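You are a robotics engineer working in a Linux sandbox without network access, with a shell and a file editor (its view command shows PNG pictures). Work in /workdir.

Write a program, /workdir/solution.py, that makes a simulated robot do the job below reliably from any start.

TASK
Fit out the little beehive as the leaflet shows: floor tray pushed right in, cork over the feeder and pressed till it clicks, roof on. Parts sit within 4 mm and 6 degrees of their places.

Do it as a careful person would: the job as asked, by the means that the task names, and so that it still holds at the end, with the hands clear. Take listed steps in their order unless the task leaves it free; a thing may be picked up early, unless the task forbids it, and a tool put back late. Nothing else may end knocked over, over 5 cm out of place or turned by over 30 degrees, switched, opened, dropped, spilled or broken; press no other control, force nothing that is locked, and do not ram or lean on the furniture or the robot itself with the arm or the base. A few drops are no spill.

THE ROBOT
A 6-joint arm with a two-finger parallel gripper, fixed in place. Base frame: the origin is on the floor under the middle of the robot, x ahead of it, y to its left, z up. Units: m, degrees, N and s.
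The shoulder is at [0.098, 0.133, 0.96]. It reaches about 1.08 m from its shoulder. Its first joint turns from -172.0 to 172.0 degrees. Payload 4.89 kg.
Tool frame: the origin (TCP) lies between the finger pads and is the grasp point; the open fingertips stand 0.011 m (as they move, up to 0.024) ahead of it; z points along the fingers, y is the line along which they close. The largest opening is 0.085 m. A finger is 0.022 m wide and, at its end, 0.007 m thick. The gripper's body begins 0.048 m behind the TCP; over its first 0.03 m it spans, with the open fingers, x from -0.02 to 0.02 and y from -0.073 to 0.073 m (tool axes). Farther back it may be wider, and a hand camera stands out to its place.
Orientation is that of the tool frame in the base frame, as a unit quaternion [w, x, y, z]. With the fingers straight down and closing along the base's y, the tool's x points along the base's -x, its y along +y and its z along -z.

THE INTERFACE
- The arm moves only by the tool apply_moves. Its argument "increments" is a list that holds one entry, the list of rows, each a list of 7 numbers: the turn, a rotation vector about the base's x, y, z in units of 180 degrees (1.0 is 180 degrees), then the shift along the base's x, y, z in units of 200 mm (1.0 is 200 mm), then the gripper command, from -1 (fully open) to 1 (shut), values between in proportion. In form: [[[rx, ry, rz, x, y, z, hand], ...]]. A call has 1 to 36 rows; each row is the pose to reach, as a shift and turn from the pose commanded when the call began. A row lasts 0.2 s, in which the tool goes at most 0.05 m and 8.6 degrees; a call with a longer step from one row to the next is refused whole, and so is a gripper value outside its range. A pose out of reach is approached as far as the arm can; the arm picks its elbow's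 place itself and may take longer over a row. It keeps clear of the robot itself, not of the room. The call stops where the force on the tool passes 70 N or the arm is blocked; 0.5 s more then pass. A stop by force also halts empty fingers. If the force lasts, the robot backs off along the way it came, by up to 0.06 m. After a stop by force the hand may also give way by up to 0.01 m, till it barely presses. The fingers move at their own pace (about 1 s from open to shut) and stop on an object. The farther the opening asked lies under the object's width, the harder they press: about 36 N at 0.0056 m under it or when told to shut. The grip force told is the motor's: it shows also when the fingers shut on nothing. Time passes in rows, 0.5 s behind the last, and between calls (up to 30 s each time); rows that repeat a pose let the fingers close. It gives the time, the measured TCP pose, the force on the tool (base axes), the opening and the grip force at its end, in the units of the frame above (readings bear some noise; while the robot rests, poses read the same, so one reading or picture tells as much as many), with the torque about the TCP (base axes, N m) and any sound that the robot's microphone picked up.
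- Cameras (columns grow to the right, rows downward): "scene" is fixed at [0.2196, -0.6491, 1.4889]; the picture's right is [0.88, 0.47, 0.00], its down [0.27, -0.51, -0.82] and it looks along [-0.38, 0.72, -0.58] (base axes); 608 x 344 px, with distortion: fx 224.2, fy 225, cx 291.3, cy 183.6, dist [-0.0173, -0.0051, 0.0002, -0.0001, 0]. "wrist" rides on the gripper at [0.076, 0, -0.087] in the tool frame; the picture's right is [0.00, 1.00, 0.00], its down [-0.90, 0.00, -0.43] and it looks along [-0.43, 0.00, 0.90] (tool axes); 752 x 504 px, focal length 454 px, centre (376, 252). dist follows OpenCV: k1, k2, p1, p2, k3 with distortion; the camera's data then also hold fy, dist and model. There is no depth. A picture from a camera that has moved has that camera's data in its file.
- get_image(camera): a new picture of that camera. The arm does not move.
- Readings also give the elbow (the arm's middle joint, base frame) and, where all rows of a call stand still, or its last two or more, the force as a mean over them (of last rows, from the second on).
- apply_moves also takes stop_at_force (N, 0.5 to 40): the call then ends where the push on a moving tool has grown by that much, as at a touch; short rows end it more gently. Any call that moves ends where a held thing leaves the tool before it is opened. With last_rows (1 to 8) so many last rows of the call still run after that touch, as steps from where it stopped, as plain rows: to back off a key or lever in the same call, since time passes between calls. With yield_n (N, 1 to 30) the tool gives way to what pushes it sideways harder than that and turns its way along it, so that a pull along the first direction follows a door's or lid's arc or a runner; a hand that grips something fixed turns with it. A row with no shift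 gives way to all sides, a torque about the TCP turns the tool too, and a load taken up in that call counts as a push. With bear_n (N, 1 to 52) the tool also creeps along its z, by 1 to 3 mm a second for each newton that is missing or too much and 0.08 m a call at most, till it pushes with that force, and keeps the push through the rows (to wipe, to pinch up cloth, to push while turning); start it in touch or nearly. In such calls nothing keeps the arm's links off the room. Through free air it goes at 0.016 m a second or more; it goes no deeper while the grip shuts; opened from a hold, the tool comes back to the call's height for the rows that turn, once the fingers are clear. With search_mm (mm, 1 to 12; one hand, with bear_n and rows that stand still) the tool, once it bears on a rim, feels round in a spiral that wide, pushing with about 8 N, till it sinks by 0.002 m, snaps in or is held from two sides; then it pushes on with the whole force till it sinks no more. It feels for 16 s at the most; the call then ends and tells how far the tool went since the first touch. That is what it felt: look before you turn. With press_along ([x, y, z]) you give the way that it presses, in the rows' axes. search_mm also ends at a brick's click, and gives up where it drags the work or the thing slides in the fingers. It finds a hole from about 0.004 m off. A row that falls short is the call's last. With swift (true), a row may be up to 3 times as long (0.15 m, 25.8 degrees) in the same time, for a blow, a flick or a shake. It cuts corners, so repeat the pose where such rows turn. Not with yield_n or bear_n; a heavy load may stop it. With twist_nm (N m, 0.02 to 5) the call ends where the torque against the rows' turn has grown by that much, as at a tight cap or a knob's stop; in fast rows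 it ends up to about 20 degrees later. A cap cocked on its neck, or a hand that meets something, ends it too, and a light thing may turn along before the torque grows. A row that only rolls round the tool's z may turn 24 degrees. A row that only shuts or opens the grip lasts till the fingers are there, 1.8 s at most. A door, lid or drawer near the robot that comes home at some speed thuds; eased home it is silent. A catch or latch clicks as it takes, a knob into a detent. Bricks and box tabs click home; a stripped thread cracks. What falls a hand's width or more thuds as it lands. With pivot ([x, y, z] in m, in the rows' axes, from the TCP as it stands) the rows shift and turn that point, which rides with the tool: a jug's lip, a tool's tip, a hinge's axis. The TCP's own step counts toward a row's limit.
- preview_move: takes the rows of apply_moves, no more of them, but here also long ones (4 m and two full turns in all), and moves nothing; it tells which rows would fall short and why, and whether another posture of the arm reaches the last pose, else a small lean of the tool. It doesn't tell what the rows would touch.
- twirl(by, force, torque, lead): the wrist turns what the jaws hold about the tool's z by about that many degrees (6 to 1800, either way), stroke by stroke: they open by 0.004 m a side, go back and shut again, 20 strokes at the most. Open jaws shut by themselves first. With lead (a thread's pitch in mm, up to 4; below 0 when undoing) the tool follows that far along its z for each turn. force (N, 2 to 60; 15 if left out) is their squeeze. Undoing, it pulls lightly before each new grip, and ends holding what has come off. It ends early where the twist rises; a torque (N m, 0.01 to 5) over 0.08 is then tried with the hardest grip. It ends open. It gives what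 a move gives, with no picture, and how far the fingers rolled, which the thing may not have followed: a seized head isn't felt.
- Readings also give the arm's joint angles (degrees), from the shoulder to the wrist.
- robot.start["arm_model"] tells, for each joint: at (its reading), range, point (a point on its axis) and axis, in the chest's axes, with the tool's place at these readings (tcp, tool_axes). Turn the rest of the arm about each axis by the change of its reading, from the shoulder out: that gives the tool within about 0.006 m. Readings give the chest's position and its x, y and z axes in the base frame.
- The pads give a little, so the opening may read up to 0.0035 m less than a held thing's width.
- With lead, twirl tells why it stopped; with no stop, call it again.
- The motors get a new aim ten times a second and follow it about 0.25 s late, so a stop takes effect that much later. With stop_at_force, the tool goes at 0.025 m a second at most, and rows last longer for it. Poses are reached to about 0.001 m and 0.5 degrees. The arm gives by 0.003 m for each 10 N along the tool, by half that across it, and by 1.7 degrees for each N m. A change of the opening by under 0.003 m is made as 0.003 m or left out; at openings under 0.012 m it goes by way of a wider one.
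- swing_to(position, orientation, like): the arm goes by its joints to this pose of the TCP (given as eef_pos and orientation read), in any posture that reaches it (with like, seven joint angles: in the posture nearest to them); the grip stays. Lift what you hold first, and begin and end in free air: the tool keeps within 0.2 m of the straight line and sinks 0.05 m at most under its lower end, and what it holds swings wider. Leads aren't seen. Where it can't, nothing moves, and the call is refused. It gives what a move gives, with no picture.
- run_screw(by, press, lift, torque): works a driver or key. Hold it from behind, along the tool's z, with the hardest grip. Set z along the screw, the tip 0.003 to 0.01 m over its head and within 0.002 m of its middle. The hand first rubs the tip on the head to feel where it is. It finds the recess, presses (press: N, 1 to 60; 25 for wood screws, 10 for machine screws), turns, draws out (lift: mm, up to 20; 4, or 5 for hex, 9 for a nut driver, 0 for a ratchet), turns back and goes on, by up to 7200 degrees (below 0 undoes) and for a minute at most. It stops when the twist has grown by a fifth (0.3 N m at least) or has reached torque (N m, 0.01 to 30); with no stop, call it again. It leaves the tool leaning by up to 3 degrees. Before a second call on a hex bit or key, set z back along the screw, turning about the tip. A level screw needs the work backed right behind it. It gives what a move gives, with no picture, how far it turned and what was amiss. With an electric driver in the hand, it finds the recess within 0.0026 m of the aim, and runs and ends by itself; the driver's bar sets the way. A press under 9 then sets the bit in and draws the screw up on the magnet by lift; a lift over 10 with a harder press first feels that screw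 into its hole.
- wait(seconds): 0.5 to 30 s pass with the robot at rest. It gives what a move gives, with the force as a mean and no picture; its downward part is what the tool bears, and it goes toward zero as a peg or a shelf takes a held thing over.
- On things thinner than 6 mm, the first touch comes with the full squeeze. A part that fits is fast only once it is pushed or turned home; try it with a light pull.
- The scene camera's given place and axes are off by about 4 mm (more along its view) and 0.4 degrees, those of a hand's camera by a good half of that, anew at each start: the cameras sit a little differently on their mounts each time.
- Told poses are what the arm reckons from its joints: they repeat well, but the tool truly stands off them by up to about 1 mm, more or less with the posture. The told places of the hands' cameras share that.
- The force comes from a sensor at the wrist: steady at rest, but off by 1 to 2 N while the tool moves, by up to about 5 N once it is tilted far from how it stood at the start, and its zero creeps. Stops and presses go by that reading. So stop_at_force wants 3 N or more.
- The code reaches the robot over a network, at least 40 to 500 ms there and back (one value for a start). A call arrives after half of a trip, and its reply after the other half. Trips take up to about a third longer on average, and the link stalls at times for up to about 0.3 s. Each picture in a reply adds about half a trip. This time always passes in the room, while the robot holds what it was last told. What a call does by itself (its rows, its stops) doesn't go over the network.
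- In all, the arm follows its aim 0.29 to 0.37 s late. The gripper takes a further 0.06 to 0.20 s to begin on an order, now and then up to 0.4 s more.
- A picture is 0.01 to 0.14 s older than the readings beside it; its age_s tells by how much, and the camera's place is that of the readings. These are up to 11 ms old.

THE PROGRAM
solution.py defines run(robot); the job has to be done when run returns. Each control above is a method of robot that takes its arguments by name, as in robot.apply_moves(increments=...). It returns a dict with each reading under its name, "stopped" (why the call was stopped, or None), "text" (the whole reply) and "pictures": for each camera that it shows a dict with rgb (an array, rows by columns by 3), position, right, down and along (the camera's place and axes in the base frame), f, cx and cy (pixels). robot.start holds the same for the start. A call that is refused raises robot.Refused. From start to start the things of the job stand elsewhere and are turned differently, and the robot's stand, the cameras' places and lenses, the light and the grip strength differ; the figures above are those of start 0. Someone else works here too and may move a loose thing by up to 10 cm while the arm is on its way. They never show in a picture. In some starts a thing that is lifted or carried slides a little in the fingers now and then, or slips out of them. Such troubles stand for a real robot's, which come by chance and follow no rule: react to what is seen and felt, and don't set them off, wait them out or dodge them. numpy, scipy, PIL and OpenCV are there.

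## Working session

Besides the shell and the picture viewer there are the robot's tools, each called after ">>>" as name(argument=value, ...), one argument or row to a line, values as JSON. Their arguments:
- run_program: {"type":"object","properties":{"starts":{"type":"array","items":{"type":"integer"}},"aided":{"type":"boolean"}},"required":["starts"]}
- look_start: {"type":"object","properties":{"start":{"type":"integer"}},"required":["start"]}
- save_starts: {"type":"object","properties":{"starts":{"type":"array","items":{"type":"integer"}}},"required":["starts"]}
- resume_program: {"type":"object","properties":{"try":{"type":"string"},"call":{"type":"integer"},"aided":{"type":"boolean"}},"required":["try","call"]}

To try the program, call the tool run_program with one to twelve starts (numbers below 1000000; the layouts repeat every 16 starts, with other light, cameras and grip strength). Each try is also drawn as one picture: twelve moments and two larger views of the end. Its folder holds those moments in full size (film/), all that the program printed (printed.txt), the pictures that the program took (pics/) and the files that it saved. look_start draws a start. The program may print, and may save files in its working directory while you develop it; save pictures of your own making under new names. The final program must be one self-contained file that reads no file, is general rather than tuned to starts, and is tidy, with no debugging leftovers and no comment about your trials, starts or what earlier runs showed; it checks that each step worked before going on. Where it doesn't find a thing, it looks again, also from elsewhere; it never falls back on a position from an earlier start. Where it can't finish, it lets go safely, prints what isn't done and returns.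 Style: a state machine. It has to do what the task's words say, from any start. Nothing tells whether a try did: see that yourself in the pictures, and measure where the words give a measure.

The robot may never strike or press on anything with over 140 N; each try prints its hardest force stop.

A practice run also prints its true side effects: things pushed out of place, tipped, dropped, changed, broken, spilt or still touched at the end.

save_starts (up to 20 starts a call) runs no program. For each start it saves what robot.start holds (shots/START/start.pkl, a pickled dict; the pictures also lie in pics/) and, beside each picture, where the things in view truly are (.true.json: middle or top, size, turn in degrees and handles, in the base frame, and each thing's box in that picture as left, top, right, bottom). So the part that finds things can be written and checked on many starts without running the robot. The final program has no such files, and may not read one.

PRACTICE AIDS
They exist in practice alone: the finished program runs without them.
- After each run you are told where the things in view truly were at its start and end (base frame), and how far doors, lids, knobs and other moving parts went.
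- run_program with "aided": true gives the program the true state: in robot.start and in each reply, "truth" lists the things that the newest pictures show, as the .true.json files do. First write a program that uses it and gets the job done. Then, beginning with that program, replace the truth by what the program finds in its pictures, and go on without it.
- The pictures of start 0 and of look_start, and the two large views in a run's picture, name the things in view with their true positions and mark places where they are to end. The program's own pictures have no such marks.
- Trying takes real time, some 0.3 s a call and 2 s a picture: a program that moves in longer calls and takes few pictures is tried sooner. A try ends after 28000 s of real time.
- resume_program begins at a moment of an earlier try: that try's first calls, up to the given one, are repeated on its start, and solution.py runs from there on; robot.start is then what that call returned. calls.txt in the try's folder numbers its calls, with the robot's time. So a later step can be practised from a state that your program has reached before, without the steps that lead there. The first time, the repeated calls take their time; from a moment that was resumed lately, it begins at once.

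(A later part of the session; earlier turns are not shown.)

```bash
cd /workdir && ls dev && wc -l dev/p*.py && cat dev/build.sh dev/tidy.sh
```

```text
base0.py
build.sh
dbg.py
dimfit.py
drop1.py
drop2.py
drops.py
dry.py
e1.py
e2.py
e3.py
e4.py
e_body.py
e_flat.py
ed.py
ev.sh
judge.py
lay.py
ld.py
lg.sh
p1_geom.py
p2_parts.py
p3_view.py
p4_arm.py
p5_find.py
p6_things.py
p7_scene.py
p8_skills.py
p9_job.py
plain.py
planefit.py
rp.py
sheet.py
show.py
state.py
stats.py
surveys.py
tidy.sh
tl.py
tools.py
u.py
   233 dev/p1_geom.py
   123 dev/p2_parts.py
   250 dev/p3_view.py
   188 dev/p4_arm.py
   158 dev/p5_find.py
   258 dev/p6_things.py
   329 dev/p7_scene.py
   498 dev/p8_skills.py
   482 dev/p9_job.py
    20 dev/plain.py
    44 dev/planefit.py
  2583 total
#!/bin/bash
cd /workdir; cat dev/p[0-9]_*.py "$@" > solution.py; python3 -m py_compile solution.py && wc -l solution.py
#!/bin/bash
cd /workdir; cat dev/p[0-9]_*.py | grep -vE '^\s*note\(' > solution.py; python3 -m py_compile solution.py && wc -l solution.py; grep -n "note(" solution.py
```

```bash
cd /workdir && cat dev/p9_job.py
```

```text
# ---------------------------------------------------------------- the job

class Fitting:
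    """How a part goes down into the hive (mm).

    Its seat, where it comes from, the heights over the seat at which it may catch, the points of it that have to be
    in line and how closely, how far over the seat it is let go where the fingers can't follow it down, how proud of
    that it may stop and still be in, how much higher it may be let go if it stops there twice, how widely to try
    round the seat if it catches, and how far toward the camera it is first held to show against a plain ground.
    """

    def __init__(self, seat, above, catches, points, tolerance, gap=0.0, proud=2.5, slack=0.0, leeway=1.0, aside=0.0):
        self.seat, self.above, self.catches, self.aside = seat, at_mm(*above), catches, aside * MM
        self.points, self.tolerance = np.array(points) * MM, tolerance * MM
        self.gap, self.proud, self.slack, self.nudges = gap, proud, slack, NUDGES * leeway

    def stations(self, seat):
        return [self.above @ seat, at_mm(0, 0, self.catches[0] + 5) @ seat, at_mm(0, 0, self.gap) @ seat]

    def stages(self):
        """Heights for the way down, close together where the part could catch; a long way is cut before a late catch."""
        tops = [c + 5.0 for c, before in zip(self.catches, (np.inf, *self.catches)) if before - c > 40]
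        for top, end in zip(tops, tops[1:] + [self.gap or -3.5]):
            heights = [top]
            while heights[-1] > end:
                step = 1.2 if any(-2 < heights[-1] - c < 6 for c in (*self.catches, 0)) else 4
                heights.append(max(heights[-1] - step, end))
            yield heights + [end]


NUDGES = np.array([(0, 0), (0, 0)] + [s * np.array(n) for n in ((0.5, 0.9), (0.9, -0.5), (0.4, -1.7), (1.7, 0.4), (1.3, 1.3), (1.3, -1.3))
                                      for s in (1, -1)])
FITTINGS = {
    "gate": Fitting(at_mm(ENTRANCE, -68.3, FLOOR) @ turn(X, 0.8), (0, -14, 48), (40,), [(-30, 0, 0), (30, 0, 0)], 0.35, slack=10),
    "excluder": Fitting(at_mm(GROOVE, 0, FLOOR), (0, 0, 132), (120, 113.5, 103), [(0, -55, 0), (0, 55, 0)], 0.35,
                        slack=16, aside=45),
    "feeder": Fitting(at_mm(FEEDER_BAY, 0, FLOOR), (0, 0, 132), (120, 113.5, 103), [(0, -55, 0), (0, 55, 0)], 0.5, slack=12),
    **{f"frame {i + 1}": Fitting(at_mm(x, 0, LEDGE - 92), (0, 0, 121), (109, 17, 10.5, 6), [(0, -61, 92), (0, 61, 92)], 0.4, gap=4.5)
       for i, x in enumerate(FRAME_SLOTS[::-1])},
    "crown board": Fitting(at_mm(0, 0, BOARD_REST), (0, 0, 20), (6,), [(-115, 0, 0), (115, 0, 0)], 0.45, proud=0.8),
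    "cork": Fitting(at_mm(FEED_HOLE, 0, BOARD_REST), (0, 0, 25), (6,), [(0, 0, 0)], 0.4),
    "roof": Fitting(at_mm(0, 0, 129), (0, 0, 45), (17,), [(-120, 0, 0), (120, 0, 0)], 0.55, leeway=(3, 2))}
TRAY_HOME, TRAY_LET_GO, TRAY_OUTSIDE = at_mm(-23.5, 0, 8), at_mm(-93, 0, 10), at_mm(-239, 0, 10.5)
TRAY_WAY = [at_mm(-245, 0, 120), at_mm(-245, 0, 10.5), TRAY_LET_GO]
TRAY_NUDGES = [(0, 0), (0, -2.2), (0, 2.5), (1, -1), (-1, 1)]


class Job(Hand):
    """The leaflet's steps. Each state's method tells whether its step is done, and is entered anew until it is."""

    def __init__(self, robot):
        super().__init__(robot)
        self.things, self.done = self.scene.things, set()
        self.hive, self.tray, self.gate, self.cork = (self.things[name] for name in ("hive", "floor tray", "gate", "cork"))

    def survey(self):
        scene, mount, views = self.scene, self.arm.mount, []
        for stations in (SURVEY, SECOND_SURVEY):
            views += self.sweep(stations)
            if scene.hue is None:
                scene.hue = table_hue(views)
                line_up(mount, views)
                calibrate(mount, views, [])
            for thing in self.things.values():
                if thing.name == "rack":
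                    large = [t for t in self.things.values() if t.pose is not None and t.shape.radius > 0.08 and t.holder is None]
                    for t, T in zip(large, calibrate(mount, views, [t.body for t in large])):
                        scene.place(t, T)
                if thing.pose is None and thing.holder is None and (T := scene.seek(thing, views)) is not None:
                    scene.place(thing, T)
            missing = [t.name for t in self.things.values() if t.pose is None and t.grasps]
            if not missing:
                scene.table = TableMap(views, scene.hue, scene.bodies())
                return True
        raise Trouble(f"not to be seen: {', '.join(missing)}")

    # the hive's place

    def fits(self, thing, grasp, stations, H, but=(), spare=0.0):
        """Whether the thing, held so, can go through these poses in the frame H of the hive."""
        way = [T @ grasp.pose for a, b in zip(stations, stations[1:]) for T in straight(H @ a, H @ b, 0.02)]
        if not self.arm.kinematics.reaches(way + [way[-1] @ shift(z=-0.04)]):
            return False
        seated = [t for t in self.scene.contents(self.hive) if t is not thing]
        outside = self.scene.bodies(thing, self.hive, *seated, *but)
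        inside = [(HIVE, H)] + [(t.shape, H @ t.seat) for t in seated]
        load = move(inv(grasp.pose), thing.shape.cage)
        return bool((self.scene.room(way, grasp.loosened, outside, load) > SNUG + (spare, spare, spare / 2)).all()
                    and (self.scene.room(way, grasp.loosened, inside) > SNUG).all())

    def pushes(self, H, spare=0.0):
        """Tool poses, in the tray's frame, with which the shut fingers can push it home."""
        bodies = self.scene.bodies(self.tray, self.hive) + [(HIVE, H)]
        for lean, roll in itertools.product((50, 42, 58), (180, 90, -90, 0)):
            ahead = 11 * np.cos(np.radians(lean)) if roll in (0, 180) else 7 * np.cos(np.radians(lean))
            P = at_mm(-105 - ahead, 0, 9) @ pointing(0, lean, roll) @ shift(z=-tip_ahead(0))
            way = straight(H @ at_mm(-12, 0, 0) @ TRAY_LET_GO @ P @ shift(z=-0.04), H @ TRAY_LET_GO @ P)
            if (self.scene.room(way + straight(way[-1], H @ TRAY_HOME @ P), 0.0, bodies) > SNUG + (0, spare, 0)).all():
                yield P

    def suits(self, H, spare):
        """Whether the hive, standing at H, leaves room for the roof and the gate, and for the tray if that isn't in."""
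        tray, gate, fitting, ease = self.tray, self.gate, FITTINGS["gate"], 0.15 if spare else 0.4
        return (self.scene.table.depth(move(H @ FITTINGS["roof"].seat, ROOF.cage)).min() > spare / 2 - MM
                and (tray.holder is self.hive
                     or any(self.fits(tray, g, TRAY_WAY, H, spare=spare) for g in tray.grasps if g.cost < ease)
                     and next(self.pushes(H, spare), None) is not None)
                and any(self.fits(gate, g, fitting.stations(fitting.seat), H, [tray], spare)
                        for g in gate.grasps if g.cost < ease and g.pose[2, 0] < 0))

    def place_for_hive(self):
        """The nearest pose for the hive that suits, stands clear of the rest and leaves the low parts within reach."""
        hive, scene = self.hive, self.scene
        x, y, yaw = *hive.pose[:2, 3], yaw_of(hive.pose)
        others = scene.bodies(hive, *scene.contents(hive))
        low = np.array([move(t.pose, t.grasps[0].pose[:3, 3]) for t in self.things.values()
                        if t.grasps and t.holder is None and t.shape.high[2] < 0.08]) * (1, 1, 0) + (0, 0, TABLE + 0.022)
        cells = scene.free_cells(0.02, others, 0.08)[0]
        places = np.array([(*cell[:2], yaw + angle) for cell in cells for angle in range(-180, 180, 15)]).reshape(-1, 3)
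        reach = np.linalg.norm(places[:, :2] - self.arm.kinematics.shoulder[:2], axis=1)
        cost = np.hypot(places[:, 0] - x, places[:, 1] - y) / 0.1 + np.abs(places[:, 2] - yaw) / 120 + np.abs(reach - 0.65) / 0.15
        for H in planars(places[np.argsort(cost)]):
            if (scene.is_free(HIVE, H, others) and HIVE.depth(move(inv(H), low)).min() > 0.06 and self.suits(H, 0.012)
                    and self.choose(hive, hive.pose, hive.grasps, lambda g: self.can_leave(hive, g, H))):
                return H
        return None

    def move_hive(self):
        """Carries the hive to a better place; tells whether there is one."""
        hive, H = self.hive, self.place_for_hive()
        note("hive to", H, hive.pose)
        if H is None or not self.pick(hive, hive.grasps, lambda g: self.can_leave(hive, g, H)):
            return False
        self.set_down(H)
        self.release(self.grasp.opening)
        self.scene.place(hive, H)
        return True

    def make_room(self):
        """Stands the hive where its tray slot and its front are free, and measures it and the camera's mount there."""
        hive = self.hive
        if not self.suits(hive.pose, 0.004) and not self.move_hive():
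            raise Trouble("there is no place for the hive")
        views = self.views_of(hive, 0.3, 3)
        if not self.verify(hive, views):
            return False
        self.scene.place(hive, calibrate(self.arm.mount, views, [hive.body])[0])
        note("mount", self.arm.mount.error * np.r_[[1000] * 3, [57.3] * 3], hive.pose)
        return self.suits(hive.pose, 0.0)

    # getting hold of a part

    def take(self, thing, usable):
        """Gets the thing into the hand with a grasp for which usable is true, laying it anew first as often as it takes."""
        for _ in range(12):
            if (self.held is thing or self.pick(thing, thing.grasps, usable)) and usable(self.grasp) and not self.unsure():
                return
            around = [(thing.middle[:2], thing.shape.radius + 0.08)]
            if thing.shape is not EXCLUDER:
                moved = self.lay_anew(thing, list(itertools.islice(filter(usable, sorted(thing.grasps, key=lambda g: g.cost)), 30)))
            elif not (moved := self.grip_anew(thing)) and abs(thing.pose[2, 0]) > 0.75:
                lane = self.lane_to_edge(thing)
                note("lane", lane[::3])
                moved, around = self.slide_along(thing, lane), [(point, thing.shape.radius + 0.015) for point in lane]
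            if not moved:
                self.clear_ground(thing, around)
        raise Trouble(f"the {thing.name} doesn't come to lie so that it can be taken")

    def clear_ground(self, thing, circles):
        """Moves one loose neighbour of the thing out of these circles: the one that reaches farthest into them, if it can."""
        scene = self.scene
        beside = [t for t in scene.loose(thing) if np.any((np.abs(move(inv(t.pose), thing.middle) - t.shape.middle)
                                                           > t.shape.high - t.shape.middle)[:2])]
        try:
            scene.kept = circles
            for other in sorted((t for t in beside if scene.intrusion(*t.body) > 0), key=lambda t: -scene.intrusion(*t.body)):
                note("clear", other, scene.intrusion(*other.body))
                if self.move_hive() if other is self.hive else self.lay_anew(other, other.grasps):
                    self.verify(self.hive, self.views_of(self.hive, 0.3, 2))
                    return self.expect(thing, thing.pose)
        finally:
            scene.kept = []
        raise Trouble(f"the {thing.name} can't be taken")

    # bringing it to the hive

    def tool_for(self, station):
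        """The tool's pose with which the thing in the hand stands at this pose in the hive's frame."""
        return self.hive.pose @ station @ inv(self.hold)

    def offset(self, seat, T):
        """Where the pose T lies from a seat in the hive."""
        return inv(seat) @ inv(self.hive.pose) @ T

    def sight_of_hive(self, tool):
        """How many of the hive's edge points that show from here past the load fix its place, in the weaker direction."""
        k = self.view.seen_from(tool).visible(*self.hive.body, self.in_sight(tool, self.hive))
        return np.sum(1 - np.abs(HIVE.tangents[k, :2]), 0).min()

    def peek(self, tool):
        """Measures the hive from a place beside this pose, where the load doesn't hide it."""
        bodies, best = self.scene.bodies(self.held), (25, None)
        for radius, rise in itertools.product((0.05, 0.09, 0.14, 0.2), (0.003, 0.04)):
            for T in (shift(x, y, rise) @ tool for x, y in circle(0, 0, radius, 12)):
                if self.scene.room([T], self.arm.opening, bodies, self.load()).min() > 0.01:
                    worth = min(self.sight_of_hive(T), 120) / (1 + 4 * radius + self.scene.hazard(T, self.load()) / 3)
                    best = max(best, (worth, T), key=lambda b: b[0])
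        if best[1] is not None:
            self.travel(best[1])
            self.check_load()
            if not self.refit(self.hive, [self.view]):
                raise Trouble("the hive isn't where it was")

    def hover(self, station):
        """Brings what is held to a pose by the hive, and makes sure there of the hive; tells whether the grasp has held."""
        grasp, blind = self.grasp, self.sight_of_hive(self.tool_for(station)) < 45
        note("sight", self.sight_of_hive(self.tool_for(station)))
        if blind and self.held is not self.tray:
            self.peek(self.tool_for(station))
        for _ in range(3):
            if self.grasp is grasp and np.dot(apart(self.arm.aim, self.tool_for(station)), (1, MM)) > 3 * MM:
                self.travel(self.tool_for(station))
            self.check_load()
            if self.grasp is not grasp:
                return False
            if not self.refit(self.hive, [self.view], sigmas=(0.5, 0.5, 0.3, 0.03, 0.03, 0.3) if blind else None) and not blind:
                raise Trouble("the hive isn't where it was")
            if np.dot(apart(self.arm.aim, self.tool_for(station)), (1, MM)) < 12 * MM:
                return True
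        raise Trouble(f"the {self.held.name} can't be brought in line")

    # the floor tray

    def in_slot(self):
        """Whether the tray lies in its slot, however far; if so, it goes with the hive from now on."""
        off = self.offset(TRAY_HOME, self.tray.pose)
        inside = -0.195 < off[0, 3] < 0.005 and np.abs(off[1:3, 3]).max() < 7 * MM and apart(off, UPRIGHT)[1] < 6
        self.tray.holder, self.tray.seat = self.hive if inside else None, shift(min(off[0, 3], 0)) @ TRAY_HOME
        return inside

    def insert_tray(self):
        tray, hive = self.tray, self.hive
        if self.held is None and self.in_slot():
            return True
        if self.held is None and not self.suits(hive.pose, 0.0):
            self.make_room()
        self.take(tray, lambda g: self.fits(tray, g, TRAY_WAY, hive.pose))
        for nudge in TRAY_NUDGES:
            aside = at_mm(0, *nudge)
            if not self.hover(TRAY_WAY[1]):
                return False
            outside = self.tool_for(aside @ TRAY_OUTSIDE)
            self.go([outside], speed=0.03)
            self.arm.settle(outside, move(self.hold, [(0.105, 0, 0), (-0.1, 0, 0)]), 0.7 * MM, (1, 1, 0.5))
            tray.haunts.append(hive.pose @ at_mm(0, 0, -2) @ TRAY_LET_GO)
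            self.feel(self.tool_for(aside @ TRAY_LET_GO), 0.02)
            note("tray in", self.offset(TRAY_LET_GO, self.arm.tool @ self.hold))
            inside = self.offset(TRAY_LET_GO, self.arm.tool @ self.hold)[0, 3] > -4 * MM
            if inside and self.refit(hive, [self.look()]):
                self.release(self.grasp.loosened)
                tray.holder, tray.seat = hive, inv(hive.pose) @ tray.pose
                return True
            self.go([outside], speed=0.04)
            if inside:
                raise Trouble("the hive isn't where it was")
            self.peek(outside)
        raise Trouble("the floor tray doesn't go into its slot")

    def push_tray(self):
        tray, hive = self.tray, self.hive
        P = next(self.pushes(hive.pose), None)
        if P is None:
            raise Trouble("there is no room to push the floor tray")
        start = at_mm(tray.seat[0, 3] / MM - 8, 0, 11) @ P
        self.travel(hive.pose @ start @ shift(z=-0.04))
        self.arm.open_to(0)
        if not self.verify(hive, [self.look()]):
            return False
        self.go([hive.pose @ start], speed=0.06)
        self.feel(hive.pose @ at_mm(3, 0, 3) @ TRAY_HOME @ P, 0.012)
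        felt = self.offset(TRAY_HOME, self.arm.tool @ inv(P))[0, 3]
        back = shift(*(-0.012 * hive.pose[:3, 0])) @ self.arm.aim
        self.go([back, back @ shift(z=-0.07)], speed=0.06)
        self.arm.open_to(WIDEST)
        tray.seat = shift(min(felt, 0)) @ TRAY_HOME
        views = [self.look()]
        if not (self.refit(hive, views) and self.refit(tray, views, sigmas=(6, 1, 1, 0.3, 0.3, 0.5))):
            self.verify(hive, self.views_of(hive, 0.3, 2))
            self.verify(tray, self.views_of(tray, 0.3, 2))
        note("tray home", felt, self.offset(TRAY_HOME, tray.pose))
        if not self.in_slot():
            self.done.discard("put the floor tray in")
        return tray.holder is hive and tray.seat[0, 3] > TRAY_HOME[0, 3] - 1.5 * MM

    # the parts that go in from above

    def insert_gate(self):
        if self.held is None and not self.suits(self.hive.pose, 0.0):
            self.make_room()
        return self.insert("gate")

    def insert(self, name):
        """Takes a part and sets it into the first free seat for its kind, unless it has come to lie in one."""
        thing, hive = self.things[name], self.hive
        base = self.things["crown board"].seat @ inv(FITTINGS["crown board"].seat) if thing is self.cork else UPRIGHT
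        taken = [t.seat for t in self.scene.contents(hive) if t.shape is thing.shape and t is not thing]
        free = [f for n, f in FITTINGS.items() if self.things[n].shape is thing.shape and all(apart(f.seat, S)[0] > 0.01 for S in taken)]
        fitting = free[0]

        def seat_for(grasp):
            seats = sorted((base @ fitting.seat @ T for T in thing.turns), key=lambda S: self.effort(hive.pose @ S @ grasp.pose))
            return next((S for S in seats if self.fits(thing, grasp, fitting.stations(S), hive.pose)), None)

        for seat in (base @ f.seat @ T for f in free for T in thing.turns):
            if self.held is None and np.all(np.less(apart(hive.pose @ seat, thing.pose), (4 * MM, 16))) and self.sits(thing, seat):
                return True
        self.take(thing, lambda g: seat_for(g) is not None)
        self.arm.clicked &= thing is not self.cork
        return self.lower(thing, fitting, seat_for(self.grasp))

    def effort(self, tool):
        """How far the joints have to turn to this pose."""
        now, then = self.arm.kinematics.joints([self.arm.aim, tool])
        return np.nan_to_num(np.abs(then - now).max(), nan=360)

    def descend(self, fitting, seat, nudge):
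        """Lowers what is held toward its seat, measuring anew before each later stage; tells at what height (mm) it ends."""
        for stage, heights in enumerate(fitting.stages()):
            if stage:
                self.check_load()
                self.refit(self.hive, [self.view], sigmas=(2, 2, 1, 0.03, 0.03, 1))
            way = [self.tool_for(at_mm(*nudge, h) @ seat) for h in heights]
            if stage and np.any(np.greater(apart(self.arm.aim, way[0]), (12 * MM, 3))):
                break
            self.go(way[:1], speed=0.05)
            self.arm.settle(way[0], move(self.hold, fitting.points), fitting.tolerance)
            stopped = self.arm.run(way[1:], stop_at_force=4)
            self.check_hold()
            if stopped:
                break
        note("lowered", self.held, self.offset(seat, self.arm.tool @ self.hold))
        return self.offset(seat, self.arm.tool @ self.hold)[2, 3] / MM

    def lower(self, thing, fitting, seat):
        """Sets the thing in the hand into its seat, trying round it if it catches, lets go and checks how it sits."""
        blocked, aside = 0, shift(*(fitting.aside * (seat @ self.grasp.pose)[:2, 0]))
        for tries, nudge in enumerate(fitting.nudges):
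            if not self.hover(aside @ fitting.above @ seat):
                return False
            thing.haunts.append(self.hive.pose @ seat)
            height = self.descend(fitting, seat, nudge)
            if height < fitting.gap + fitting.proud + fitting.slack * (tries > 0):
                self.release(self.grasp.loosened)
                return self.sits(thing, seat)
            self.go([shift(z=(fitting.catches[0] + 5 - height) * MM) @ self.arm.aim, self.tool_for(fitting.above @ seat)], speed=0.05)
            blocked += np.abs(np.subtract(fitting.catches, height)).min() > 3
            if blocked == 2 and thing.shape is EXCLUDER:
                self.grip_anew(thing)
                return False
            if blocked == 4:
                break
        raise Trouble(f"the {thing.name} doesn't go in")

    def sits(self, thing, seat):
        """Whether the part is seen in its seat, at a first look or else in more pictures of the hive."""
        hive, stood, views = self.hive, self.hive.pose, []
        for again in (False, True):
            thing.holder, thing.seat = hive, seat
            self.scene.place(hive, stood)
            if again or thing.shape is ROOF:
                views += self.views_of(hive, 0.3, 2)
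            else:
                views += self.views_of(thing, 0.3) if thing.shape is BOARD else [self.look()]
            self.refit(hive, views)
            seen = self.refit(thing, views, sigmas=(1.5, 1.5, 1.5, 0.5, 0.5, 1))
            off = self.offset(seat, thing.pose)
            note("sits", thing, seen, off)
            level = apart(off, UPRIGHT)[1] < 4.5 or thing is self.cork
            if seen and level and np.abs(off[:2, 3]).max() < 3.5 * MM and -6 < off[2, 3] / MM < FITTINGS[thing.name].proud + 0.6:
                thing.seat = inv(hive.pose) @ thing.pose if thing.shape in (BOARD, CORK) else seat
                return True
        thing.holder, thing.lost = None, not seen
        return False

    def press_cork(self):
        hive, cork = self.hive, self.cork
        top = shift(*cork.seat[:2, 3], BOARD_REST * MM + 18 * MM)
        P = min((top @ pointing(0, 0, roll) @ shift(z=-tip_ahead(0)) for roll in range(0, 360, 30)), key=lambda T: self.effort(hive.pose @ T))
        self.travel(hive.pose @ at_mm(0, 0, 50) @ P)
        if not self.verify(hive, [self.look()]):
            return False
        self.arm.open_to(0)
        self.go([hive.pose @ at_mm(0, 0, 12) @ P], speed=0.05)
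        for force in (22, 34):
            self.feel(hive.pose @ at_mm(0, 0, -16) @ P, 0.005, force)
            note("press", force, self.offset(P, self.arm.tool), self.arm.force)
            if self.arm.clicked:
                break
        self.go([hive.pose @ at_mm(0, 0, 80) @ P], speed=0.06)
        self.arm.open_to(WIDEST)
        self.verify(hive, self.views_of(hive, 0.3, 2))
        return self.arm.clicked

    def inspect(self):
        """Looks the hive over from three sides; what shows of its parts has to be in place."""
        hive, views = self.hive, self.views_of(self.hive, 0.3, 3)
        if not self.verify(hive, views):
            return False
        for name, step in (("floor tray", "push the floor tray home"), ("gate", "put the gate in"), ("roof", "put the roof on")):
            part = self.things[name]
            if self.refit(part, views, sigmas=(2, 2, 2, 1, 1, 1)):
                distance, angle = apart(hive.pose @ part.seat, part.pose)
                note("inspect", part, self.offset(part.seat, part.pose))
                if distance > 4 * MM or angle > 6:
                    part.seat = inv(hive.pose) @ part.pose
                    self.done.discard(step)
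                    return False
        return True

    # troubles

    def recover(self):
        """Brings the hand out of touch, and lets go of what it holds where that is safe."""
        rise = 0.01 if self.held is not None else 0.12
        self.arm.follow([self.scene.raised(self.arm.aim, min(self.arm.aim[2, 3] + rise, TABLE + 0.35))], speed=0.04)
        try:
            if self.held is not None:
                self.put_back()
        except Trouble:
            if self.held is not None:
                self.arm.follow([shift(z=-0.4) @ self.arm.aim], speed=0.02, stop_at_force=4)
                self.release(self.grasp.opening)

    def resume(self):
        """After a trouble, finds what was lost and makes sure of the hive before the step is taken again."""
        if self.scene.table is not None:
            for thing in self.things.values():
                if thing.lost:
                    self.find(thing)
                else:
                    thing.missed = []
            self.verify(self.hive, self.views_of(self.hive, 0.3, 2))

    def leave_off(self):
        """Takes the hand up out of the way."""
        self.arm.follow([self.scene.raised(self.arm.aim, TABLE + 0.35)], speed=0.1)


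STATES = {"look over the table": Job.survey,
          "make room round the hive": Job.make_room,
          "put the floor tray in": Job.insert_tray,
          "push the floor tray home": Job.push_tray,
          "put the gate in": Job.insert_gate,
          **{f"put the {name} in": functools.partial(Job.insert, name=name) for name in list(FITTINGS)[1:-1]},
          "press the cork till it clicks": Job.press_cork,
          "put the roof on": functools.partial(Job.insert, name="roof"),
          "check the hive": Job.inspect}
TRIES = 12


def run(robot):
    """Always enters the first state that isn't done; a state may find that an earlier one has to be done again."""
    job, tries, troubled = Job(robot), collections.Counter(), False
    while (left := [state for state in STATES if state not in job.done]) and tries[left[0]] < TRIES:
        state = left[0]
        tries[state] += 1
        note("STATE", state)
        try:
            if troubled:
                job.resume()
            troubled = False
            if STATES[state](job):
                job.done.add(state)
        except (Trouble, robot.Refused) as trouble:
            print(f"While trying to {state}: {trouble}.")
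            note("TROUBLE", trouble)
            troubled = True
            job.recover()
    job.leave_off()
    print(f"Not done: {'; '.join(left)}." if left else "The hive is fitted out.")
```

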